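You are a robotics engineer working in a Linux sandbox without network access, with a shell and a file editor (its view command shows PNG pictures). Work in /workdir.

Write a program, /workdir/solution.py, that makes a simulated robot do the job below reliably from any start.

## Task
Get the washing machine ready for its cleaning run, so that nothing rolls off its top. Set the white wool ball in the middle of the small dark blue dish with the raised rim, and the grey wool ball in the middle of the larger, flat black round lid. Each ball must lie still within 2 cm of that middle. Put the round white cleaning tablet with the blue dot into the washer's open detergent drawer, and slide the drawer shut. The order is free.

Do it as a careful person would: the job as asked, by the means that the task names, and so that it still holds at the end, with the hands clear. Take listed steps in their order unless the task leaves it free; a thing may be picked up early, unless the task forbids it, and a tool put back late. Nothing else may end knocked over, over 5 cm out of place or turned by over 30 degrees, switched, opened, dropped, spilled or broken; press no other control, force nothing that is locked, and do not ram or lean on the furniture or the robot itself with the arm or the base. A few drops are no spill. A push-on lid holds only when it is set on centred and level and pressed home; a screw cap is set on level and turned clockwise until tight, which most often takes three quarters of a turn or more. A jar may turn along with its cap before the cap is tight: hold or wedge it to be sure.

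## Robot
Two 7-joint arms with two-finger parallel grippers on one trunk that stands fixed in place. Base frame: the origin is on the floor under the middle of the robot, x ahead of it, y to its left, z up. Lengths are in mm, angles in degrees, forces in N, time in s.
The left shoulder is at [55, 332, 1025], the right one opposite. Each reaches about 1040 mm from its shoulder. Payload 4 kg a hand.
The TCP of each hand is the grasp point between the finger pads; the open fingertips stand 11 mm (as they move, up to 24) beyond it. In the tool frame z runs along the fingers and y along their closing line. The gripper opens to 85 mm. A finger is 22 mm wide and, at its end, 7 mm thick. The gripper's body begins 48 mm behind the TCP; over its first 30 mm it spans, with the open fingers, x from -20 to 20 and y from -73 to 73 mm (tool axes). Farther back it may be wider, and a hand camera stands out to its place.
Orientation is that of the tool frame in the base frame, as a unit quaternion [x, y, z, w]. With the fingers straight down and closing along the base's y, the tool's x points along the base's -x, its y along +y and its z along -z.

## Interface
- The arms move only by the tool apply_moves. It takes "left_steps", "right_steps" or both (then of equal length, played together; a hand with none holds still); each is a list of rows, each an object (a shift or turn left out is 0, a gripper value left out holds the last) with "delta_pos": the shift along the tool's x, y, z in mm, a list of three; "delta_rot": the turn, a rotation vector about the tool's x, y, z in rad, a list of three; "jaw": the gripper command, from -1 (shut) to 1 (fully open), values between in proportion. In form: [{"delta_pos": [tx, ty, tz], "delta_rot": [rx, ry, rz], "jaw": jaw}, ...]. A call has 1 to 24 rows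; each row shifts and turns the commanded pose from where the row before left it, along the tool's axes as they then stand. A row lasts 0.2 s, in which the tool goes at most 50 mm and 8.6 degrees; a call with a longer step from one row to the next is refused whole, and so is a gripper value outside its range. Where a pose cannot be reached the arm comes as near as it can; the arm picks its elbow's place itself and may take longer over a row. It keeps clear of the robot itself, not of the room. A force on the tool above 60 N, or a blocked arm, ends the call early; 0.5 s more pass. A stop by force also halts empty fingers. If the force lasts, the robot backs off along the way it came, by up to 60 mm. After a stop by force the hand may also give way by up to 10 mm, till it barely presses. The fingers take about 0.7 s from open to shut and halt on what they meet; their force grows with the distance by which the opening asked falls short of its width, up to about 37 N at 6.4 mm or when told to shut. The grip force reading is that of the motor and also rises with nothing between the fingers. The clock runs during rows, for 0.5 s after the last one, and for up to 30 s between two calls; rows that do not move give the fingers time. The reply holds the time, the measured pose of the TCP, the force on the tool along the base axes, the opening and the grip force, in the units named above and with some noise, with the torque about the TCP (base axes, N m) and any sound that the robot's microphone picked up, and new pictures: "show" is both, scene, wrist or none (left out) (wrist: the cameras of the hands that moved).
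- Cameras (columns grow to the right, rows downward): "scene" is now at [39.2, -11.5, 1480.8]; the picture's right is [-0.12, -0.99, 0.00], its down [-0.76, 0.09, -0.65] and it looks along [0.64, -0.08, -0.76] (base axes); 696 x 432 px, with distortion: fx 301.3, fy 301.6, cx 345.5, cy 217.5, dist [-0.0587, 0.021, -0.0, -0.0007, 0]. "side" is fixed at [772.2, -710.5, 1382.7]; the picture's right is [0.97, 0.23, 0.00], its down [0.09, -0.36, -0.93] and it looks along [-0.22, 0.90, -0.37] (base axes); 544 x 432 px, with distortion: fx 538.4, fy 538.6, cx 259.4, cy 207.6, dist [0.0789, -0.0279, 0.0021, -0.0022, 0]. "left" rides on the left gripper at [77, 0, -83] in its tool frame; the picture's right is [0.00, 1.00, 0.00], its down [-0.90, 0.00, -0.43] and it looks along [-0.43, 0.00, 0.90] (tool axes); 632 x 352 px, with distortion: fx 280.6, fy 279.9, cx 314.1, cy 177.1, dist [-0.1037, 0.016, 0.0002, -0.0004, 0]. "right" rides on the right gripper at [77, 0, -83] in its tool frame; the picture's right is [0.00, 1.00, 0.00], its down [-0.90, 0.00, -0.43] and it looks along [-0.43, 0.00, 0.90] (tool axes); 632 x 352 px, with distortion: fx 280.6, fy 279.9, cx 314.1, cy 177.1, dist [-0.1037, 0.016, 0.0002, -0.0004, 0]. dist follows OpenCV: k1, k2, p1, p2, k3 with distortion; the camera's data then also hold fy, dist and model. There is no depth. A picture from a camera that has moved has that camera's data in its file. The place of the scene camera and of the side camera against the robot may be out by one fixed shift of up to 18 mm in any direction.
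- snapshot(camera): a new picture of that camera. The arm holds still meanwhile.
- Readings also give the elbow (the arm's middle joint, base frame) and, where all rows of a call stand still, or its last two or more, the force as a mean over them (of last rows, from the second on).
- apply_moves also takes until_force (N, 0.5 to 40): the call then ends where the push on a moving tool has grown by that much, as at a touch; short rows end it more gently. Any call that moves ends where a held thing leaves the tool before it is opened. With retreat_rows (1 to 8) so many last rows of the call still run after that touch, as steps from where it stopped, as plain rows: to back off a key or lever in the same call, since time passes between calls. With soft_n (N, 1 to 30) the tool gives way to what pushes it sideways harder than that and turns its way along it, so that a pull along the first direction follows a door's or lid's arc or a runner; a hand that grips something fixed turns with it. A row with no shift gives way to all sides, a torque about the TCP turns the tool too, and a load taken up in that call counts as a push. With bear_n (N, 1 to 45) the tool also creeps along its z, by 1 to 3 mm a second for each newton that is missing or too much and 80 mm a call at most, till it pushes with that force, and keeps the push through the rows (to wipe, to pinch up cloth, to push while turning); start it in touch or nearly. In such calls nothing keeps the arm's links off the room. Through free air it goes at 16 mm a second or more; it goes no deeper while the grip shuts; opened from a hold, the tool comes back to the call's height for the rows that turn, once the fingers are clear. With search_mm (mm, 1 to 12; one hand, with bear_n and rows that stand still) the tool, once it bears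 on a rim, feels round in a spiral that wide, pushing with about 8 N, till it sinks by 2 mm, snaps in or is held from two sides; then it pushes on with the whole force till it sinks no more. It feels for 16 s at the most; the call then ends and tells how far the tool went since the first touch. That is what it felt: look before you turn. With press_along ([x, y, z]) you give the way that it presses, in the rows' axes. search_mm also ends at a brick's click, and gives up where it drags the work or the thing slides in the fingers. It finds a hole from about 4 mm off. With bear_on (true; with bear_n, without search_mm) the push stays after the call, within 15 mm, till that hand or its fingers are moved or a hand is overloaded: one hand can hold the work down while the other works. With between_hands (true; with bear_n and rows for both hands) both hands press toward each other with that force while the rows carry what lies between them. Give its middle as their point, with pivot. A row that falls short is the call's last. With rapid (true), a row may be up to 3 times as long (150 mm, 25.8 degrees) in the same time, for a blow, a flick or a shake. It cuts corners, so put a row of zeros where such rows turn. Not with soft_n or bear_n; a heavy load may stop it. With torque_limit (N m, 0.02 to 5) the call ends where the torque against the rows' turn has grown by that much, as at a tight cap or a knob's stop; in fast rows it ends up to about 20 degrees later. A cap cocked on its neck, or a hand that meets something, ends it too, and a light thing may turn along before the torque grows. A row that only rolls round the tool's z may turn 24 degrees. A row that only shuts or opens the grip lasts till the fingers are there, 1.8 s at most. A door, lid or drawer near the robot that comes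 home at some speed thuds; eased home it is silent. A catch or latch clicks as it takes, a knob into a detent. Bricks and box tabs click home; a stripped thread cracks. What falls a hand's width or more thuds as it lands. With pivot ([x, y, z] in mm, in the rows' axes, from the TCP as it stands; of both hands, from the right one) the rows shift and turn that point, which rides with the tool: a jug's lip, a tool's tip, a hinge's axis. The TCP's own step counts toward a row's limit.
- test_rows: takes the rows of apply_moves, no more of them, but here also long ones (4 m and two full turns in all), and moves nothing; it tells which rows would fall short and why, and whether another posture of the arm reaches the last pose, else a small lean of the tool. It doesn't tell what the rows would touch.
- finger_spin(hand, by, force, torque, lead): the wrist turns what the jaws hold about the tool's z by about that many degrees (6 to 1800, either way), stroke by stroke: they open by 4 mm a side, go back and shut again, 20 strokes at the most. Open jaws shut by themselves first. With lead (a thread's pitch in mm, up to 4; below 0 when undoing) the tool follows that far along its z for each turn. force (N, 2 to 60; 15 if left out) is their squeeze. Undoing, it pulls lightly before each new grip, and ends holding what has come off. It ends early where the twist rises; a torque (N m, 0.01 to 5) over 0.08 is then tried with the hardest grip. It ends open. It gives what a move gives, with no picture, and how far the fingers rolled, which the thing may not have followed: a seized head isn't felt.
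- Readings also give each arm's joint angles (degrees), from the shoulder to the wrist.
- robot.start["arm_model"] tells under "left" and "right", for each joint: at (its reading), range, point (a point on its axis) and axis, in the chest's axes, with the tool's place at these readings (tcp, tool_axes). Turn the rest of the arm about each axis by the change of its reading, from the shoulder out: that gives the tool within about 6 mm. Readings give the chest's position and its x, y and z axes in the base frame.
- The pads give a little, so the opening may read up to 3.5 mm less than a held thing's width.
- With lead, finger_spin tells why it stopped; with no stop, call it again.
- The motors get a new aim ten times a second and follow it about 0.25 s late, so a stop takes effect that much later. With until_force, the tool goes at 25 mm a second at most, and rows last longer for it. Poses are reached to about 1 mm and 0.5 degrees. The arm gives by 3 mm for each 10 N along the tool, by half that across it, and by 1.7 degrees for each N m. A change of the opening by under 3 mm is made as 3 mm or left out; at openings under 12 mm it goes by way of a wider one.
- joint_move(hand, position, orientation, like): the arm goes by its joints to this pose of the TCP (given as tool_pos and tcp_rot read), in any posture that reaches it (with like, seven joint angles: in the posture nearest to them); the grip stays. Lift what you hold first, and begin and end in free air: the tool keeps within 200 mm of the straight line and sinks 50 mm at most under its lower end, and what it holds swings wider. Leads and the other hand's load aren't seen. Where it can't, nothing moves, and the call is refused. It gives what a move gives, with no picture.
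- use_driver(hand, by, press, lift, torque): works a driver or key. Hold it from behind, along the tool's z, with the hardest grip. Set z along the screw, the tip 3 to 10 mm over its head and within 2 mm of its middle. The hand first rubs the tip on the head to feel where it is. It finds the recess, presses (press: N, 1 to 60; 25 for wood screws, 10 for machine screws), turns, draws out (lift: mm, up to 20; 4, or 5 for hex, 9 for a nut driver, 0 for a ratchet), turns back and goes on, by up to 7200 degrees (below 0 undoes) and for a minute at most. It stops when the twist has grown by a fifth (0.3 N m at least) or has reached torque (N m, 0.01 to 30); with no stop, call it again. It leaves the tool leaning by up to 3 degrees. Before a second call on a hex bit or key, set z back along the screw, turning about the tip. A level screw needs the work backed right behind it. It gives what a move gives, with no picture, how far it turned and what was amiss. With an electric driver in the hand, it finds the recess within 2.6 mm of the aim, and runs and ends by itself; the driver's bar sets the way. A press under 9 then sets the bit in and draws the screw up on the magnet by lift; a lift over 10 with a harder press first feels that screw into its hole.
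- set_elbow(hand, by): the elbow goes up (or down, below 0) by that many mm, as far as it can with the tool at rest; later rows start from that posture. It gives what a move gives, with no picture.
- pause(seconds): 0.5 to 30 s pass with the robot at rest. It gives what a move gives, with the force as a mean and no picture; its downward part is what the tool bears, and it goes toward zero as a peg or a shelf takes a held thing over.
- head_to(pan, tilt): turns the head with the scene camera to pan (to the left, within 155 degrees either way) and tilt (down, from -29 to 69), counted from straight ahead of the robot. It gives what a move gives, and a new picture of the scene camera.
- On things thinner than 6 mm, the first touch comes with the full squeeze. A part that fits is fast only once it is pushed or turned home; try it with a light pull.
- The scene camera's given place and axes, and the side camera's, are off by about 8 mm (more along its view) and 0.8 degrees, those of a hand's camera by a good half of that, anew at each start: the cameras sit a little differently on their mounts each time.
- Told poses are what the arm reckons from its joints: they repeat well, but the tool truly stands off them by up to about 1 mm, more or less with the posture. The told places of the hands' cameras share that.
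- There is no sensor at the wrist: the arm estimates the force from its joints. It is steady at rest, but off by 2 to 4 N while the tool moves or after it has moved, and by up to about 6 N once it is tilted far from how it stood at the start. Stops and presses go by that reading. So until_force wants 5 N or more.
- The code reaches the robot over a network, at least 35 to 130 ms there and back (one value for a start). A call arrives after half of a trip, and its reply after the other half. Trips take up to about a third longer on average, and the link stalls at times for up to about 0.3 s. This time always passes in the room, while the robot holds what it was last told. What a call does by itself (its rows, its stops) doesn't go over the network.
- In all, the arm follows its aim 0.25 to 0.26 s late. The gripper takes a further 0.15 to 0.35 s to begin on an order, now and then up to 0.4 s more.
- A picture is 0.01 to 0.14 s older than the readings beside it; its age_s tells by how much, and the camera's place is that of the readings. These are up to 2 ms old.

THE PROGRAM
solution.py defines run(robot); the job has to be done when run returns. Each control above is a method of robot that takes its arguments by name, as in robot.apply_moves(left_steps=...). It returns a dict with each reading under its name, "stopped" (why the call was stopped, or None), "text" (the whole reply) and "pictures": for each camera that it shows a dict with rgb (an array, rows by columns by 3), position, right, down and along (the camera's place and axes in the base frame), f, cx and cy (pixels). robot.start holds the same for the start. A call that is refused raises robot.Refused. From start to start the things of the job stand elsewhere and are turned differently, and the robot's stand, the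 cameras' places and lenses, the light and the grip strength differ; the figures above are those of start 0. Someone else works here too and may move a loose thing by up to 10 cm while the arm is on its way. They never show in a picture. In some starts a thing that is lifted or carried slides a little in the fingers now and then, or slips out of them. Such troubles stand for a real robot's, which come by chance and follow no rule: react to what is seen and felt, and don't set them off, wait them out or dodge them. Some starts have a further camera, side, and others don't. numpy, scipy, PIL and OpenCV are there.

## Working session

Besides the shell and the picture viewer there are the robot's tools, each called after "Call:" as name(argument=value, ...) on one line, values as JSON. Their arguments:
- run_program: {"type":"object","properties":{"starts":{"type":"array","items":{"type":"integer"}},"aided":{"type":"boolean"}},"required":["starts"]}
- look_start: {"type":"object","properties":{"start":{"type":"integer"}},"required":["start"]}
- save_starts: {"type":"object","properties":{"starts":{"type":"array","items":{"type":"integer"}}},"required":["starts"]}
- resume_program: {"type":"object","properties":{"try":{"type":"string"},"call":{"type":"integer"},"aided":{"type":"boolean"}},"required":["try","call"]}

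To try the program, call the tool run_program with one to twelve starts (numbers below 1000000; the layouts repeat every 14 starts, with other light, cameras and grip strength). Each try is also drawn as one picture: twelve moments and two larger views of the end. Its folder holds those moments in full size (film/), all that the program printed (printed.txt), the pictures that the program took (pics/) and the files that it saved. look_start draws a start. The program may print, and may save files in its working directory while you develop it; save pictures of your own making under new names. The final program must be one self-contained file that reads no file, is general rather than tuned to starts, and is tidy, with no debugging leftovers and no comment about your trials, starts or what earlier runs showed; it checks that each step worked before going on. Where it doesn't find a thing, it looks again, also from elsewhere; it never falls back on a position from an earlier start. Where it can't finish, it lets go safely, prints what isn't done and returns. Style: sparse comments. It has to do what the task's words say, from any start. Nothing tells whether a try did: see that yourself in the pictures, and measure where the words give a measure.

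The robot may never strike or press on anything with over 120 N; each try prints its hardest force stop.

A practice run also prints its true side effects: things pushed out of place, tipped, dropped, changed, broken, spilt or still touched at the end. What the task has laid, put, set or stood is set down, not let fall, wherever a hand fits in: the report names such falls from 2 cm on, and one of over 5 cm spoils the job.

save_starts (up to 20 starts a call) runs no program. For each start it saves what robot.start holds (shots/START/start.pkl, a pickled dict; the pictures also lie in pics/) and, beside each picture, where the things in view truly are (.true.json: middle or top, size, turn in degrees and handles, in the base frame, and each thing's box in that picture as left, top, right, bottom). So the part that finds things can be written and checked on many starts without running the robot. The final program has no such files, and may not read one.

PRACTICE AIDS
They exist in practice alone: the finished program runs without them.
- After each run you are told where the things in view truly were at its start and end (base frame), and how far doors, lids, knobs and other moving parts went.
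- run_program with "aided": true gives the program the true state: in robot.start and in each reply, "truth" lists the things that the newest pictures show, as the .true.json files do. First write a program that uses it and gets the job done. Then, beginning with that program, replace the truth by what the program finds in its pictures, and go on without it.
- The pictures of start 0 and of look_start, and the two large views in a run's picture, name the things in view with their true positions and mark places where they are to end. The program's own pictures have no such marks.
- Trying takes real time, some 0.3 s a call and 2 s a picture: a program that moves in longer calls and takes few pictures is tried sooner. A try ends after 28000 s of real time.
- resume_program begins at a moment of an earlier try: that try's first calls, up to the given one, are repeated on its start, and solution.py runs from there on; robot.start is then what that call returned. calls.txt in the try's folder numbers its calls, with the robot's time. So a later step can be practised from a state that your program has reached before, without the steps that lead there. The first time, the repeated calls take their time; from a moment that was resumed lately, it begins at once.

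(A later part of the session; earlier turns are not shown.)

Call:
run_program(starts=[0,6,9,12], aided=true)

```text
start 0: the program ran to its end; ended at 386 s after 225 calls; force stops 0; side effects: none; picture: runs/012_start0/film.png
truly, at the start (base frame, mm): dryer ball middle [829.0, 166.0, 1003.0], turned 116.0 degrees; soap coaster middle [548.0, -26.0, 979.0], turned 173.0 degrees; dryer ball middle [729.0, 246.0, 1003.0], turned -171.0 degrees; black lid middle [562.0, 257.0, 976.0], turned 132.0 degrees; washer cleaning tablet middle [523.0, -276.0, 979.0], turned -6.0 degrees; detergent drawer top [470.0, 227.0, 868.0], turned 0.0 degrees; detergent drawer middle [395.0, 227.0, 894.0], slid to 125.0 (shut 0.0, open 170.0); wash program dial middle [441.0, -7.0, 911.0], turned to 50.0 degrees (shut 0.0, open 200.0); washer power button middle [439.0, -167.0, 881.0], slid to -0.0 (shut 0.0, open 4.0); stain spray trigger middle [701.0, -100.0, 1150.0], turned to -0.0 degrees (shut 0.0, open 20.0); stain spray middle [690.0, -130.0, 1083.0], turned -110.0 degrees; washer start button middle [439.0, -232.0, 881.0], slid to -0.0 (shut 0.0, open 4.0)
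truly, at the end (base frame, mm): dryer ball middle [568.0, 15.0, 1007.0], turned 116.0 degrees; soap coaster middle [567.0, 18.0, 979.0], turned 173.0 degrees; dryer ball middle [560.0, 257.0, 1015.0], turned 177.0 degrees; black lid middle [562.0, 257.0, 976.0], turned 132.0 degrees; washer cleaning tablet middle [525.0, 226.0, 876.0], turned 164.0 degrees; detergent drawer middle [520.0, 227.0, 894.0], slid to 0.0 (shut 0.0, open 170.0)
truly, parts that move: detergent drawer slides from 0 (shut) to 170 (open) mm: 125 at the start, -0 to 125 on the way, 0 at the end; wash program dial turns from 0 (shut) to 200 (open) degrees: 50 at the start, 50 to 50 on the way, 50 at the end; washer power button slides from 0 (shut) to 4 (open) mm: -0 at the start, -0 to -0 on the way, -0 at the end; stain spray trigger turns from 0 (shut) to 20 (open) degrees: -0 at the start, -0 to -0 on the way, -0 at the end; washer start button slides from 0 (shut) to 4 (open) mm: -0 at the start, -0 to -0 on the way, -0 at the end; washer door turns from 0 (shut) to 125 (open) degrees: 4.5 at the start, 4.5 to 4.5 on the way, 4.5 at the end; washer hot valve turns from 0 (shut) to 90 (open) degrees: 90 at the start, 90 to 90 on the way, 90 at the end; washer cold valve turns from 0 (shut) to 90 (open) degrees: 90 at the start, 90 to 90 on the way, 90 at the end
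Setback: TEST drop over dish (0, 12)
Setback: the left arm was stopped: TEST drop at [ 590.  258. 1033.]
Setback: the left arm was stopped: stopped in row 13 (left hand): the arm was blocked; the commanded pose is now the measured one
Setback: the left arm was stopped: stopped in row 3 (left hand): the arm was blocked; the commanded pose is now the measured one
Setback: the left arm was stopped: TEST drop at [ 626.   54. 1027.]
The washer is ready.

start 6: the program ran to its end; ended at 623 s after 408 calls; force stops 0; side effects: none; picture: runs/012_start6/film.png
truly, at the start (base frame, mm): dryer ball middle [867.0, 171.0, 1003.0], turned -86.0 degrees; soap coaster middle [579.0, -1.0, 979.0], turned 101.0 degrees; dryer ball middle [802.0, 282.0, 1003.0], turned -115.0 degrees; black lid middle [610.0, 259.0, 976.0], turned 112.0 degrees; washer cleaning tablet middle [609.0, -293.0, 979.0], turned -65.0 degrees; detergent drawer top [520.0, 227.0, 868.0], turned 0.0 degrees; detergent drawer middle [445.0, 227.0, 894.0], slid to 125.0 (shut 0.0, open 170.0); wash program dial middle [491.0, -7.0, 911.0], turned to 50.0 degrees (shut 0.0, open 200.0); washer power button middle [489.0, -167.0, 881.0], slid to -0.0 (shut 0.0, open 4.0); washer start button middle [489.0, -232.0, 881.0], slid to -0.0 (shut 0.0, open 4.0); stain spray trigger middle [751.0, -100.0, 1150.0], turned to -0.0 degrees (shut 0.0, open 20.0); stain spray middle [740.0, -130.0, 1083.0], turned -110.0 degrees
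truly, at the end (base frame, mm): dryer ball middle [592.0, 3.0, 1007.0], turned -76.0 degrees; soap coaster middle [589.0, 4.0, 979.0], turned 103.0 degrees; dryer ball middle [608.0, 260.0, 1015.0], turned -133.0 degrees; black lid middle [610.0, 260.0, 976.0], turned 112.0 degrees; washer cleaning tablet middle [583.0, 226.0, 876.0], turned 6.0 degrees; detergent drawer middle [570.0, 227.0, 894.0], slid to 0.0 (shut 0.0, open 170.0)
truly, parts that move: detergent drawer slides from 0 (shut) to 170 (open) mm: 125 at the start, -0 to 125 on the way, 0 at the end; wash program dial turns from 0 (shut) to 200 (open) degrees: 50 at the start, 50 to 50 on the way, 50 at the end; washer power button slides from 0 (shut) to 4 (open) mm: -0 at the start, -0 to -0 on the way, -0 at the end; washer start button slides from 0 (shut) to 4 (open) mm: -0 at the start, -0 to -0 on the way, -0 at the end; stain spray trigger turns from 0 (shut) to 20 (open) degrees: -0 at the start, -0 to -0 on the way, -0 at the end; washer door turns from 0 (shut) to 125 (open) degrees: 4.5 at the start, 4.5 to 4.5 on the way, 4.5 at the end; washer hot valve turns from 0 (shut) to 90 (open) degrees: 90 at the start, 90 to 90 on the way, 90 at the end; washer cold valve turns from 0 (shut) to 90 (open) degrees: 90 at the start, 90 to 90 on the way, 90 at the end
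Setback: TEST drop over dish (5, -47)
Setback: the tablet is not in the fingers
Setback: the tablet is not in the fingers
Setback: there is no room over the dish
Setback: there is no room over the dish
Setback: there is no room over the dish
Setback: the tablet is not in the fingers
Setback: the left arm was stopped: TEST drop at [ 560.   10. 1026.]
The washer is ready.

start 9: the program ran to its end; ended at 304 s after 172 calls; force stops 0; side effects: none; picture: runs/012_start9/film.png
truly, at the start (base frame, mm): dryer ball middle [858.0, 135.0, 1003.0], turned 150.0 degrees; soap coaster middle [547.0, -28.0, 979.0], turned 173.0 degrees; dryer ball middle [783.0, 259.0, 1003.0], turned -135.0 degrees; black lid middle [578.0, 212.0, 976.0], turned 145.0 degrees; washer cleaning tablet middle [545.0, -212.0, 979.0], turned -109.0 degrees; detergent drawer top [470.0, 227.0, 868.0], turned 0.0 degrees; detergent drawer middle [395.0, 227.0, 894.0], slid to 125.0 (shut 0.0, open 170.0); wash program dial middle [441.0, -7.0, 911.0], turned to 50.0 degrees (shut 0.0, open 200.0); stain spray trigger middle [701.0, -100.0, 1150.0], turned to -0.0 degrees (shut 0.0, open 20.0); washer power button middle [439.0, -167.0, 881.0], slid to -0.0 (shut 0.0, open 4.0); stain spray middle [690.0, -130.0, 1083.0], turned -110.0 degrees; washer start button middle [439.0, -232.0, 881.0], slid to -0.0 (shut 0.0, open 4.0)
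truly, at the end (base frame, mm): dryer ball middle [546.0, -27.0, 1007.0], turned 127.0 degrees; soap coaster middle [547.0, -28.0, 979.0], turned 173.0 degrees; dryer ball middle [575.0, 210.0, 1015.0], turned -141.0 degrees; black lid middle [578.0, 212.0, 976.0], turned 146.0 degrees; washer cleaning tablet middle [528.0, 228.0, 876.0], turned -50.0 degrees; detergent drawer middle [520.0, 227.0, 894.0], slid to 0.0 (shut 0.0, open 170.0)
truly, parts that move: detergent drawer slides from 0 (shut) to 170 (open) mm: 125 at the start, -0 to 125 on the way, 0 at the end; wash program dial turns from 0 (shut) to 200 (open) degrees: 50 at the start, 50 to 50 on the way, 50 at the end; stain spray trigger turns from 0 (shut) to 20 (open) degrees: -0 at the start, -0 to -0 on the way, -0 at the end; washer power button slides from 0 (shut) to 4 (open) mm: -0 at the start, -0 to -0 on the way, -0 at the end; washer start button slides from 0 (shut) to 4 (open) mm: -0 at the start, -0 to -0 on the way, -0 at the end; washer door turns from 0 (shut) to 125 (open) degrees: 4.5 at the start, 4.5 to 4.5 on the way, 4.5 at the end; washer hot valve turns from 0 (shut) to 90 (open) degrees: 90 at the start, 90 to 90 on the way, 90 at the end; washer cold valve turns from 0 (shut) to 90 (open) degrees: 90 at the start, 90 to 90 on the way, 90 at the end
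Setback: the right arm fell short
Setback: the left arm was stopped: TEST drop at [ 544.  220. 1036.]
The washer is ready.

start 12: the program ran to its end; ended at 53 s after 28 calls; force stops 0; side effects: cleaning tablet is still touched; picture: runs/012_start12/film.png
truly, at the start (base frame, mm): dryer ball middle [789.0, -34.0, 1003.0], turned -174.0 degrees; soap coaster middle [539.0, -66.0, 979.0], turned 133.0 degrees; dryer ball middle [808.0, 113.0, 1003.0], turned -51.0 degrees; black lid middle [597.0, 216.0, 976.0], turned -109.0 degrees; washer cleaning tablet middle [508.0, -215.0, 979.0], turned -25.0 degrees; detergent drawer top [470.0, 177.0, 868.0], turned 0.0 degrees; detergent drawer middle [395.0, 177.0, 894.0], slid to 125.0 (shut 0.0, open 170.0); wash program dial middle [441.0, -57.0, 911.0], turned to 50.0 degrees (shut 0.0, open 200.0); stain spray trigger middle [701.0, -150.0, 1150.0], turned to -0.0 degrees (shut 0.0, open 20.0); washer power button middle [439.0, -217.0, 881.0], slid to -0.0 (shut 0.0, open 4.0); stain spray middle [690.0, -180.0, 1083.0], turned -110.0 degrees; washer start button middle [439.0, -282.0, 881.0], slid to -0.0 (shut 0.0, open 4.0)
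truly, at the end (base frame, mm): dryer ball middle [789.0, -34.0, 1003.0], turned -174.0 degrees; soap coaster middle [539.0, -66.0, 979.0], turned 133.0 degrees; dryer ball middle [808.0, 113.0, 1003.0], turned -51.0 degrees; black lid middle [597.0, 216.0, 976.0], turned -109.0 degrees; washer cleaning tablet middle [508.0, -215.0, 1015.0], turned -25.0 degrees; detergent drawer top [470.0, 177.0, 868.0], turned 0.0 degrees; detergent drawer middle [395.0, 177.0, 894.0], slid to 125.0 (shut 0.0, open 170.0); washer power button middle [439.0, -217.0, 881.0], slid to -0.0 (shut 0.0, open 4.0); washer start button middle [439.0, -282.0, 881.0], slid to -0.0 (shut 0.0, open 4.0); stain spray middle [690.0, -180.0, 1083.0], turned -110.0 degrees; wash program dial middle [441.0, -57.0, 911.0], turned to 50.0 degrees (shut 0.0, open 200.0); stain spray trigger middle [701.0, -150.0, 1150.0], turned to -0.0 degrees (shut 0.0, open 20.0); white pressing cloth middle [736.0, -302.0, 995.0], its own corners [[705.0, -461.0, 937.0], [802.0, -311.0, 970.0], [815.0, -156.0, 971.0], [594.0, -234.0, 971.0]], 51% lying open; bleach jug middle [859.0, -321.0, 1090.0], turned -55.0 degrees
truly, parts that move: detergent drawer slides from 0 (shut) to 170 (open) mm: 125 at the start, 125 to 125 on the way, 125 at the end; wash program dial turns from 0 (shut) to 200 (open) degrees: 50 at the start, 50 to 50 on the way, 50 at the end; stain spray trigger turns from 0 (shut) to 20 (open) degrees: -0 at the start, -0 to -0 on the way, -0 at the end; washer power button slides from 0 (shut) to 4 (open) mm: -0 at the start, -0 to -0 on the way, -0 at the end; washer start button slides from 0 (shut) to 4 (open) mm: -0 at the start, -0 to -0 on the way, -0 at the end
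arm, goal, CARRY_STEP if arm.held else 40.0)
    ~~~~~~~~~~~^^^^^^^^^^^^^^^^^^^^^^^^^^^^^^^^^^^^^^^^^^^^^
  File "solution.py", line 831, in travel
    arm.move(*(self.room.route(arm, goal) if self.room else [goal]), step=step)
    ~~~~~~~~^^^^^^^^^^^^^^^^^^^^^^^^^^^^^^^^^^^^^^^^^^^^^^^^^^^^^^^^^^^^^^^^^^^
  File "solution.py", line 607, in move
    stopped = self.follow(path, step, **options)
  File "solution.py", line 603, in follow
    return self.play(rows, **options)
           ~~~~~~~~~^^^^^^^^^^^^^^^^^
  File "solution.py", line 1209, in _playing
    _, where = _todo.pop(0); k = min(int(len(rows) * where), len(rows) - 1)
    ^^^^^^^^
ValueError: too many values to unpack (expected 2)
```

```bash
cd /workdir; cat > dev/tr.sh <<'E'
# tr.sh RUN FROM TO
sed -n "/^$2 /,/^$3 /p" /workdir/runs/$1/trace.txt | grep -v "^ *\(try\|shade\|fit\|sharp\)" | sed 's/ apply / /; s/<\(move_ball\|load_tablet\|seat_ball\):[0-9]*//g; s/ stop=None | //; s/\.0\([],]\)/\1/g; s/washer cleaning //' | cut -c1-${4:-150}
E
grep -n "blocked\|TRUE soap" runs/012_start0/trace.txt | cut -c1-120; n=$(grep -m1 blocked runs/012_start0/trace.txt | cut -d' ' -f1); sh dev/tr.sh 012_start0 $((n-32)) $((n+10))
```

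```text
3:    TRUE soap coaster [548.0, -26.0, 979.0]
320:131 apply _playing:1212<set_ball:1056<move_ball:1106 t=240.3 l p=[649.3, 260.0, 1032.9] F=[0.8, -0.2, -0.1] w=39.2 g
335:140 apply _playing:1212<leave:1081<put_down:1118 t=254.0 l p=[664.6, 261.1, 1016.2] F=[1.8, 0.5, 0.1] w=85.0 g=0.1 s
400:    TRUE soap coaster [568.0, 15.0, 979.0]
521:    TRUE soap coaster [566.0, 19.0, 979.0]
99 head_ _playing:1210<set_ball:1056
100 _playing:1212<settle:632<withdraw:1125 t=188.6 l p=[590.2, 258.2, 1032.8] F=[1, 0.3, 0.2] w=85.0 g=0.0
101 _playing:1212<set_opening:629<release:649 t=189.5 l p=[590.3, 258.3, 1032.8] F=[1.1, 0.2, 0.3] w=85.0 g=0.1
102 _playing:1212<withdraw:1130 t=191.3 l p=[567.5, 261, 1103] F=[0.4, 0, 0] w=85.0 g=0.0
103 _playing:1212<set_opening:629<withdraw:1133 t=192.1 l p=[567.5, 261, 1102.6] F=[0.4, 0, 0.1] w=85.0 g=0.0
104 _playing:1212<settle:632<withdraw:1125 t=193.2 r p=[330.4, -499.8, 1230.1] F=[1.3, -0.4, -1.8] w=85.3 g=0.1
105 _playing:1212<set_opening:629<release:649 t=194.0 r p=[330.4, -499.8, 1230.1] F=[1.2, -0.2, -1.7] w=85.3 g=0.0
106 _playing:1212<set_opening:629<withdraw:1133 t=194.8 r p=[330.4, -499.8, 1230.1] F=[1.3, -0.4, -1.7] w=85.3 g=0.2
107 _playing:1212<park:835<withdraw:1135 t=197.5 l p=[317.7, 498.7, 1228.9] F=[1.8, -0.5, 0.1] w=85.0 g=0.1
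108 head_ scene:842<search:903
109 _playing:1212<look_at_drawer:853<search:903 t=200.9 l p=[354.1, 225.2, 1129.2] F=[1, 0.8, 1.5] w=85.0 g=0.0
110 snaps look_at_drawer:854<search:903
111 _playing:1212<look_over_top:848<search:906 t=203.2 l p=[545.2, 187.3, 1199.4] F=[0.9, -0.2, 1.1] w=85.0 g=0.1
112 snaps look_over_top:848<search:906
113 _playing:1212<look_over_top:848<search:906 t=205.4 l p=[725.3, 190.2, 1200.4] F=[0.8, 0.5, 1.1] w=85.0 g=0.1
114 snaps look_over_top:848<search:906
115 _playing:1212<look_over_top:848<search:906 t=207.2 l p=[726.8, 89.5, 1260.5] F=[1.5, 0.5, 0.4] w=85.0 g=0.0
116 snaps look_over_top:848<search:906
117 _playing:1212<park:835<look_over_top:848 t=211.4 l p=[318.3, 499.1, 1230] F=[1.6, -0.5, 0.4] w=85.0 g=0.0
118 _playing:1212<look_over_top:848<search:906 t=215.2 r p=[485.1, -52.5, 1240.9] F=[2.1, 0.6, 0.2] w=85.3 g=0.1
119 snaps look_over_top:848<search:906
120 _playing:1212<look_over_top:848<search:906 t=217.9 r p=[526.7, -250.3, 1290.1] F=[4.7, -1.3, -1.5] w=85.3 g=0.1
121 snaps look_over_top:848<search:906
122 _playing:1212<park:835<take_ball:1033 t=224.8 r p=[329.7, -499.8, 1230.4] F=[1.6, -0.6, -1] w=85.3 g=0.0
123 _playing:1212<take_ball:1033 t=228.8 l p=[786.7, 256, 1084.2] F=[1.8, -0.2, 0.9] w=85.0 g=0.1
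124 snaps take_ball:1034
125 _playing:1212<take_ball:1037 t=230.5 l p=[802, 251.2, 1041.6] F=[0.5, 0.8, 0.9] w=85.0 g=0.1
126 snaps take_ball:1038
127 _playing:1212<take_ball:1043 t=232.4 l p=[815.1, 244.2, 999.9] F=[0.6, 0.3, 0.2] w=85.0 g=0.0
128 _playing:1212<set_opening:629<grip:635 t=233.9 l p=[815.1, 244.4, 999.6] F=[0.6, 0.5, -0.1] w=42.8 g=34.8
    TRUE dryer ball [818, 243, 998]
129 _playing:1212<settle:632<grip:636 t=235.7 l p=[815.1, 244.3, 999.4] F=[0.6, 0.4, -0.1] w=39.2 g=25.6
130 _playing:1212<take_ball:1046 t=237.1 l p=[815.2, 245.2, 1027.6] F=[0.8, 0.2, 0.1] w=39.2 g=25.1
    TRUE dryer ball [818, 244, 1026]
131 _playing:1212<set_ball:1056 t=240.3 l p=[649.3, 260, 1032.9] F=[0.8, -0.2, -0.1] w=39.2 g=24.4 stop=stopped in row 13 (left hand): the arm was blo
    TRUE dryer ball [652, 258, 1031]
132 _playing:1212<settle:632<withdraw:1125 t=241.3 l p=[649.1, 260.2, 1032.8] F=[0.9, 0.1, -0.2] w=39.2 g=24.9the left forearm leant on something, up 
133 _playing:1212<withdraw:1130 t=242.2 l p=[647.3, 259.5, 1035.6] F=[0.5, -0.9, -0.6] w=39.2 g=25.4the left forearm leant on something, up to 16 N st
    TRUE dryer ball [650, 258, 1034]
134 _playing:1212<put_down:1117<withdraw:1132 t=243.4 l p=[668.5, 260.7, 1026.6] F=[0.5, -0.6, 0.1] w=39.2 g=25.0the left forearm leant on something, 
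    TRUE dryer ball [671, 259, 1025]
135 _playing:1212<feel:620<leave:1073 t=247.5 l p=[667.9, 260.5, 994.8] F=[1, -0.2, 4.3] w=39.2 g=25.5the left forearm leant on something, up to 5 N s
    TRUE dryer ball [670, 259, 993]
136 _playing:1212<set_opening:629<release:649 t=249.1 l p=[668.1, 260.6, 992.5] F=[0.7, 1.1, 0.5] w=57.2 g=1.7stops so far: 1
    TRUE dryer ball [670, 259, 999]
137 _playing:1212<set_opening:629<leave:1078 t=250.4 l p=[668.1, 260.5, 992.4] F=[1.1, 1.1, 0.8] w=74.9 g=0.0stops so far: 1
    TRUE dryer ball [671, 259, 1003]
138 _playing:1212<leave:1079<put_down:1118 t=251.7 l p=[668.1, 260.3, 1004.6] F=[0.6, 1.1, 0.5] w=74.9 g=0.0stops so far: 1
139 _playing:1212<set_opening:629<leave:1080 t=252.9 l p=[668.1, 260.2, 1004.8] F=[0.7, 0.9, 0.5] w=85.0 g=0.1stops so far: 1
140 _playing:1212<leave:1081<put_down:1118 t=254.0 l p=[664.6, 261.1, 1016.2] F=[1.8, 0.5, 0.1] w=85.0 g=0.1 stop=stopped in row 3 (left hand): the ar
141 _playing:1212<take_ball:1033 t=257.0 l p=[653.2, 252.2, 1086] F=[1.4, -0.5, 0.4] w=85.0 g=0.0stops so far: 2
```

```bash
cd /workdir; ls; ls dev dev/src; cat dev/src/a_head.py dev/src/c_motion.py
```

```text
__pycache__
dev
pics
runs
shots
solution.py
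start0
dev:
ballstats.pkl
base.py
build.sh
cloud0.npy
cloud_local.npy
clouds.pkl
clouds4.pkl
ed.py
env.py
lib.py
m0.png
m1.png
m2.png
mkset.py
mont.py
moves.py
prep.pkl
prep.py
room7.pkl
sab.sh
set
sharp.pkl
show.py
src
summ.py
t1.py
t10.py
t11.py
t12.py
t13.py
t14.py
t15.py
t16.py
t17.py
t18.py
t19.py
t2.py
t20.py
t21.py
t22.py
t23.py
t24.py
t25.py
t26.py
t27.py
t3.py
t4.py
t5.py
t6.py
t7.py
t8.py
t9.py
tr.sh
x1.py

dev/src:
a_head.py
b_view.py
b_wfind.py
b_xthings.py
b_yclutter.py
c_motion.py
d_job.py
x_collect.py
y_sabotage.py
z_dev.py
"""Get the washer ready: tablet into the drawer, drawer shut, each wool ball onto its rest.

Lengths are in mm, angles in degrees, forces in N. A hand pose is
[x, y, z, lean toward x, lean toward y, yaw of the camera's side].
"""
from itertools import cycle, islice, product

import cv2
import numpy as np
from scipy.optimize import least_squares
from scipy.spatial import cKDTree
from scipy.spatial.transform import Rotation

UP = np.array([0.0, 0.0, 1.0])

# The washer. Its frame lies on the drawer's middle line, under the front edge of the top.
TOP = 970.0
TOP_EXTENT = np.array([[0.0, -577.0], [725.0, 117.0]])
DRAWER_FLOOR = 868.0
DRAWER_TRAVEL = 170.0
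PANEL_BACK = 4.5
HANDLE_FRONT, HANDLE_HEIGHT = -79.5, 877.0
WASHER_BODY = ((-50, -577, 0), (725, 117, TOP))
FURNITURE = [((135, 158, 0), (900, 1000, 2500)),      # cupboard and side wall
             ((0, -1400, 0), (900, -577, 930))]       # dryer

# Radius, height, and the height of the face that a thing can lie on.
SIZES = {'white ball': (33.0, 66.0, 0.0), 'grey ball': (33.0, 66.0, 0.0), 'tablet': (22.0, 18.0, 0.0),
         'dish': (55.0, 18.0, 4.0), 'lid': (69.5, 12.0, 12.0)}
RESTS = {'grey ball': 'lid', 'white ball': 'dish'}
BALL_RADIUS = 33.0
# Least and most brightness against the washer's top, and the strongest tint.
COLOURS = {'white ball': (0.33, 3, 1.5), 'grey ball': (0.17, 1.1, 1.5), 'tablet': (0.2, 3, 2),
           'dish': (0, 0.4, 2), 'lid': (0, 0.4, 2)}
WHITE_FROM = 0.82

FULL_OPENING = 85.0
GRIP = 32.0
# A squeezed ball sinks, so the fingers take it and leave it this far under its middle.
BALL_SINK = 5.0
# A held thing's middle in the tool frame.
HELD_AT = {'white ball': (4.0, 0.0, 1.0), 'grey ball': (4.0, 0.0, 1.0), 'tablet': (0.0, 0.0, 15.5)}
# The hand as spheres (x, y, z, radius) in the tool frame.
HAND_BODY = np.array([
    (0, 0, -72, 26), (0, 30, -72, 22), (0, -30, -72, 22), (0, 53, -62, 21), (0, -53, -62, 21),
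    (0, 45, -90, 21), (0, -45, -90, 21), (0, 0, -118, 42), (0, 0, -155, 45), (0, 0, -195, 45),
    (0, 0, -235, 46), (0, 0, -275, 48), (0, 0, -310, 52), (-43, 0, -96, 17), (-43, 0, -116, 17),
    (85, 0, -96, 21), (55, 0, -115, 14), (66, 25, -157, 27), (66, -25, -157, 27)], float)


class Setback(Exception):
    """A step did not work out."""


def unit(v):
    return v / np.maximum(np.linalg.norm(v, axis=-1, keepdims=True), 1e-9)


def flat_distance(a, b):
    return float(np.linalg.norm(np.asarray(a)[:2] - np.asarray(b)[:2]))


def lattice(span, step, dimensions=2):
    ticks = np.arange(-span, span + step / 2, step)
    return np.array(list(product(ticks, repeat=dimensions)))


def patch(centre, span, step):
    """A level square of points."""
    return centre + np.pad(lattice(span, step), ((0, 0), (0, 1)))


def lean_rotation(lean):
    lean = np.reshape(lean, (-1, 2))
    return Rotation.from_rotvec(np.c_[lean[:, 1], -lean[:, 0], np.zeros(len(lean))], degrees=True)


def tool_axes(pose):
    flat = np.reshape(pose, (-1, 6))
    turn = lean_rotation(flat[:, 3:5]) * Rotation.from_euler('z', flat[:, 5:], degrees=True)
    return (turn.as_matrix() * [1, -1, -1]).reshape(np.shape(pose)[:-1] + (3, 3))


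def make_pose(point, tilt=0.0, heading=0.0, roll=0.0):
    angle = np.radians(heading)
    return np.array([*point, tilt * np.cos(angle), tilt * np.sin(angle), heading + roll], float)


def shifted(pose, by):
    return pose + np.r_[by, 0.0, 0.0, 0.0]


def backed_off(pose, distance):
    moved = np.array(pose, float)
    moved[..., :3] -= distance * tool_axes(pose)[..., 2]
    return moved


def subdivide(poses, step, turn):
    """The poses along a path, without the first, at most step and turn apart."""
    out = []
    for a, b in zip(poses[:-1], poses[1:]):
        change = b - a
        count = max(np.linalg.norm(change[:3]) / step, np.linalg.norm(change[3:]) / turn, 1)
        out.extend(np.linspace(a, b, int(np.ceil(count)) + 1)[1:])
    return np.array(out)


class Washer:
    def __init__(self, x, y, yaw, opening):
        self.origin = np.array([x, y, 0.0])
        self.yaw = yaw
        self.opening = opening
        self.axes = Rotation.from_euler('z', yaw, degrees=True).as_matrix()

    def to_base(self, points):
        return np.asarray(points, float) @ self.axes.T + self.origin

    def to_local(self, points):
        return (np.asarray(points, float) - self.origin) @ self.axes

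    def covers(self, points, beyond=0.0):
        local = self.to_local(points)[..., :2]
        return np.all((local > TOP_EXTENT[0] - beyond) & (local < TOP_EXTENT[1] + beyond), axis=-1)


class Arm:
    def __init__(self, robot, side):
        self.robot = robot
        self.side = side
        self.reading = robot.start
        self.camera_shift = None
        self.held = None
        model = robot.start['arm_model'][side]
        chest = np.array(robot.start['chest position'], float)
        points = np.array(model['point'], float) + chest
        self.shoulder = np.r_[points[0, :2], points[1, 2]]
        self.upper = np.linalg.norm(points[3] - points[1])
        self.fore = np.linalg.norm(points[5] - points[3])
        self.hand = np.linalg.norm(model['tcp'] + chest - points[5])
        self.roll_sign = np.sign(np.dot(model['axis'][6], model['tcp'] + chest - points[5]))
        self.aim = self.pose

    def read(self, name):
        return np.array(self.reading[f'{self.side}_{name}'], float)

    @property
    def axes(self):
        return Rotation.from_quat(self.read('tcp_rot')).as_matrix()

    @property
    def pose(self):
        point, axes = self.read('tool_pos'), self.axes
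        lean = np.degrees(np.arccos(np.clip(-axes[2, 2], -1, 1))) * unit(axes[:2, 2])
        side = lean_rotation(lean).inv().apply(axes[:, 0])[0]
        expected = self.bearing(point) - self.roll_sign * self.read('joint angles')[6]
        yaw = expected + (np.degrees(np.arctan2(side[1], side[0])) - expected + 180) % 360 - 180
        return np.r_[point, lean, yaw]

    @property
    def opening(self):
        return float(self.read('width'))

    def bearing(self, point):
        offset = np.asarray(point)[..., :2] - self.shoulder[:2]
        return np.degrees(np.arctan2(offset[..., 1], offset[..., 0]))

    def links(self, poses, axes):
        """Elbow and wrist with the elbow up, and the slack to the nearest joint limit."""
        wrist = poses[:, :3] - self.hand * axes[:, :, 2]
        span = np.linalg.norm(wrist - self.shoulder, axis=1)
        line = unit(wrist - self.shoulder)
        along = (span ** 2 + self.upper ** 2 - self.fore ** 2) / (2 * span)
        height = np.sqrt(np.maximum(self.upper ** 2 - along ** 2, 0))
        elbow = self.shoulder + along[:, None] * line + height[:, None] * unit(UP - line[:, 2:] * line)
        forearm = unit(wrist - elbow)
        hinge = np.cross(forearm, axes[:, :, 2])
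        bend = np.degrees(np.arctan2(np.sum(hinge * unit(np.cross(UP, line)), 1),
                                     np.sum(forearm * axes[:, :, 2], 1)))
        roll = np.abs(poses[:, 5] - self.bearing(wrist))
        slack = np.min([self.upper + self.fore - 4 - span, span - 260,
                        2 * (bend - 6), 3 * (116 - bend), 2 * (172 - roll)], axis=0)
        return elbow, wrist, slack

    def play(self, rows, **options):
        """Returns why the rows ended early, or None."""
        for first in range(0, len(rows), 24):
            self.reading = self.robot.apply_moves(**{f'{self.side}_steps': rows[first:first + 24]}, **options)
            if self.reading['stopped']:
                self.aim = self.pose
                return self.reading['stopped']
        return None

    def follow(self, path, step, **options):
        poses = np.vstack([self.aim, subdivide([self.aim, *path], step, min(7.5, step / 3))])
        axes = tool_axes(poses)
        rows = [{'delta_pos': (shift @ before).tolist(),
                 'delta_rot': Rotation.from_matrix(before.T @ after).as_rotvec().tolist()}
                for shift, before, after in zip(np.diff(poses[:, :3], axis=0), axes, axes[1:])]
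        self.aim = poses[-1]
        return self.play(rows, **options)

    def move(self, *path, step=40.0, **options):
        for leeway in (4, 12):
            stopped = self.follow(path, step, **options)
            if stopped:
                raise Setback(f'the {self.side} arm was stopped: {stopped}')
            miss = np.linalg.norm((self.pose - self.aim) * [1, 1, 1, 1.5, 1.5, 1])
            if miss < leeway:
                return
            self.aim, path = self.pose, path[-1:]
            if miss > 30:
                break
        raise Setback(f'the {self.side} arm fell short')

    def feel(self, goal, force, step):
        """Moves until something pushes back; tells whether it did."""
        return self.follow([goal], step, until_force=force) is not None

    def upright(self, point, yaw):
        """The pose at the point that leans no more than the reach asks for."""
        poses = np.array([make_pose(point, tilt, self.bearing(point)) for tilt in range(0, 31, 2)])
        poses[:, 5] = yaw
        return poses[np.minimum(self.links(poses, tool_axes(poses))[2], 8).argmax()]

    def set_opening(self, width):
        self.play([{'jaw': float(np.clip(2 * width / FULL_OPENING - 1, -1, 1))}])

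    def settle(self):
        self.play([{}, {}])

    def grip(self, name):
        self.set_opening(GRIP)
        self.settle()
        self.held = name
        self.check_grip()

    def holds(self):
        return self.held is not None and GRIP + 3 < self.opening < GRIP + 26

    def check_grip(self):
        if not self.holds():
            raise Setback(f'the {self.held} is not in the fingers')

    def release(self, width):
        self.held = None
        self.set_opening(width)

    def snap(self):
        picture = self.robot.snapshot(camera=self.side)['pictures'][self.side]
        return picture, self.read('tool_pos'), self.axes

    def views(self, snaps):
        if self.camera_shift is None and self.opening > FULL_OPENING - 1:
            self.camera_shift = measure_camera_shift([snap[0] for snap in snaps], *snaps[-1][1:])
        views = []
        for picture, point, axes in snaps:
            view = View(picture, self.camera_shift)
            hide_fingers(view, point, axes, self.opening)
            if self.held:
                hide_held(view, self.held, point, axes, self.opening)
            views.append(view)
        return views

    def look(self):
        return self.views([self.snap()])[0]


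def fingertip_drop(axes, opening):
    """How far the lowest corner of the fingers is below the TCP."""
    return np.abs(axes[..., 2, :]) @ [11, opening / 2 + 7, 24 - 13 * (opening / FULL_OPENING) ** 2.7]


def box_distance(points, low, high):
    outside = np.maximum(np.subtract(low, points), points - np.asarray(high))
    return np.linalg.norm(np.maximum(outside, 0), axis=-1) + np.minimum(outside.max(-1), 0)


class Room:
    """What the hands keep clear of, and the choice of grasps and routes."""

    def __init__(self, washer):
        self.washer = washer
        self.things = {}
        self.failed_poses = []
        self.set_clutter(np.empty((0, 3)))

    def set_clutter(self, points):
        self.clutter = points
        columns = [points - [0, 0, drop] for drop in np.arange(0, 400, 15)]
        filled = np.concatenate(columns)
        self.tree = cKDTree(np.unique(np.round(filled[filled[:, 2] > TOP] / 8), axis=0) * 8)

    def note(self, name, centre):
        self.things[name] = centre
        own = np.linalg.norm((self.clutter - centre)[:, :2], axis=1) < SIZES[name][0] + 22
        own &= self.clutter[:, 2] < centre[2] + SIZES[name][1] / 2 + 22
        if own.any():
            self.set_clutter(self.clutter[~own])

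    def margins(self, arm, poses, opening, ignore=()):
        """For each pose, the least of the clearances and of the joints' slack."""
        axes = tool_axes(poses)
        elbow, wrist, slack = arm.links(poses, axes)
        tips = [(0, side * (opening / 2 + out), z, 11) for side in (-1, 1) for out, z in ((0, 6), (2, -12), (8, -32))]
        if arm.held:
            tips.append((0, 0, 3, 27) if arm.held in RESTS else (0, 0, 4, SIZES[arm.held][0]))
        spheres = np.vstack([tips, HAND_BODY])
        centres = poses[:, None, :3] + np.einsum('nij,kj->nki', axes, spheres[:, :3])
        share = np.linspace(0.2, 1, 5)[:, None]
        centres = np.concatenate([centres, wrist[:, None] + share * (elbow - wrist)[:, None]], axis=1)
        radii = np.r_[spheres[:, 3], [50.0] * 5]
        body = np.arange(len(radii)) >= len(tips)

        local = self.washer.to_local(centres)
        gaps = [self.tree.query(centres, distance_upper_bound=100)[0] - radii]
        gaps += [box_distance(local, *box) - radii for box in FURNITURE]
        gaps.append(np.where(body, 2 * (box_distance(local, *WASHER_BODY) - radii), np.inf))
        for name, centre in self.things.items():
            radius, height, face = SIZES[name]
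            offset = centres - centre
            if name in RESTS:
                gap = np.linalg.norm(offset, axis=-1) - radius - radii
            else:
                section = np.stack([np.linalg.norm(offset[..., :2], axis=-1), offset[..., 2]], axis=-1)
                hollow = radius - 7 if 0 < face < height else -radius
                gap = 2 * (box_distance(section, (hollow, -height), (radius, height / 2)) - radii)
            if name not in ignore:
                gaps.append(gap)
            elif name not in RESTS:
                gaps.append(np.where(body, gap, np.inf))
        return np.minimum(np.min(gaps, axis=(0, 2)), slack)

    def best_pose(self, arm, point, opening, ignore, tilts, rolls, stages):
        """The roomiest and most upright hand pose at the point, and its cost.

        stages(poses) gives the poses that the hand passes through for each of them.
        """
        options = np.array([(tilt, swing, roll) for tilt, swing, roll in product(tilts, range(-45, 46, 5), rolls)
                            if tilt or not swing])
        poses = np.array([make_pose(point, tilt, arm.bearing(point) + swing, roll) for tilt, swing, roll in options])
        passed = stages(poses)
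        margin = np.min([self.margins(arm, stage, opening, ignore) for stage in passed], axis=0)
        axes = tool_axes(poses)
        cost = np.abs(options - options[0] * [0, 0, 1]) @ [0.4, 0.1, 0.05] + 60 * np.abs(axes[:, 2, 1])
        cost += 0.1 * np.maximum(32 - margin, 0) ** 2
        for failed in self.failed_poses:
            cost += 15 * np.exp(-np.sum(((poses - failed) / [200, 200, 200, 25, 25, 25]) ** 2, axis=1))
        cost[(margin < 1) | (passed[0][:, 2] - fingertip_drop(axes, 44) < TOP + 2)] = np.inf
        return cost.min(), poses[cost.argmin()]

    def route(self, arm, goal):
        """The shortest roomy path to the goal, with up to two points on the way."""
        start, opening = arm.pose, arm.opening
        ends = self.margins(arm, np.array([start, goal]), opening)
        inward = unit((arm.shoulder - (start[:3] + goal[:3]) / 2) * [1, 1, 0])
        across = np.cross(UP, unit((goal - start)[:3]))
        paths = [[start, goal]]
        for share, rise, back, aside in product((0.05, 0.3), (0, 45, 100, 170, 250), (0, 90, 180), (0, -70, 70, -140, 140)):
            detour = rise * UP + back * inward + aside * across
            paths.append([start, *(shifted(start + t * (goal - start), detour) for t in (share, 1 - share)), goal])
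        weights = [1, 1, 4 if arm.held else 1]
        lengths = [np.linalg.norm(np.diff(path, axis=0)[:, :3] * weights, axis=1).sum() for path in paths]
        best, best_cost = None, np.inf
        for index in np.argsort(lengths):
            if lengths[index] >= best_cost:
                break
            margin = self.margins(arm, subdivide(paths[index], 15, 5), opening).min()
            cost = lengths[index] + 12 * max(min(30, ends.min()) - margin, 0)
            if margin > min(2, ends.min() - 3) and cost < best_cost:
                best, best_cost = paths[index], cost
        if best is None:
            raise Setback(f'no clear way for the {arm.side} arm')
        return best[1:]
```

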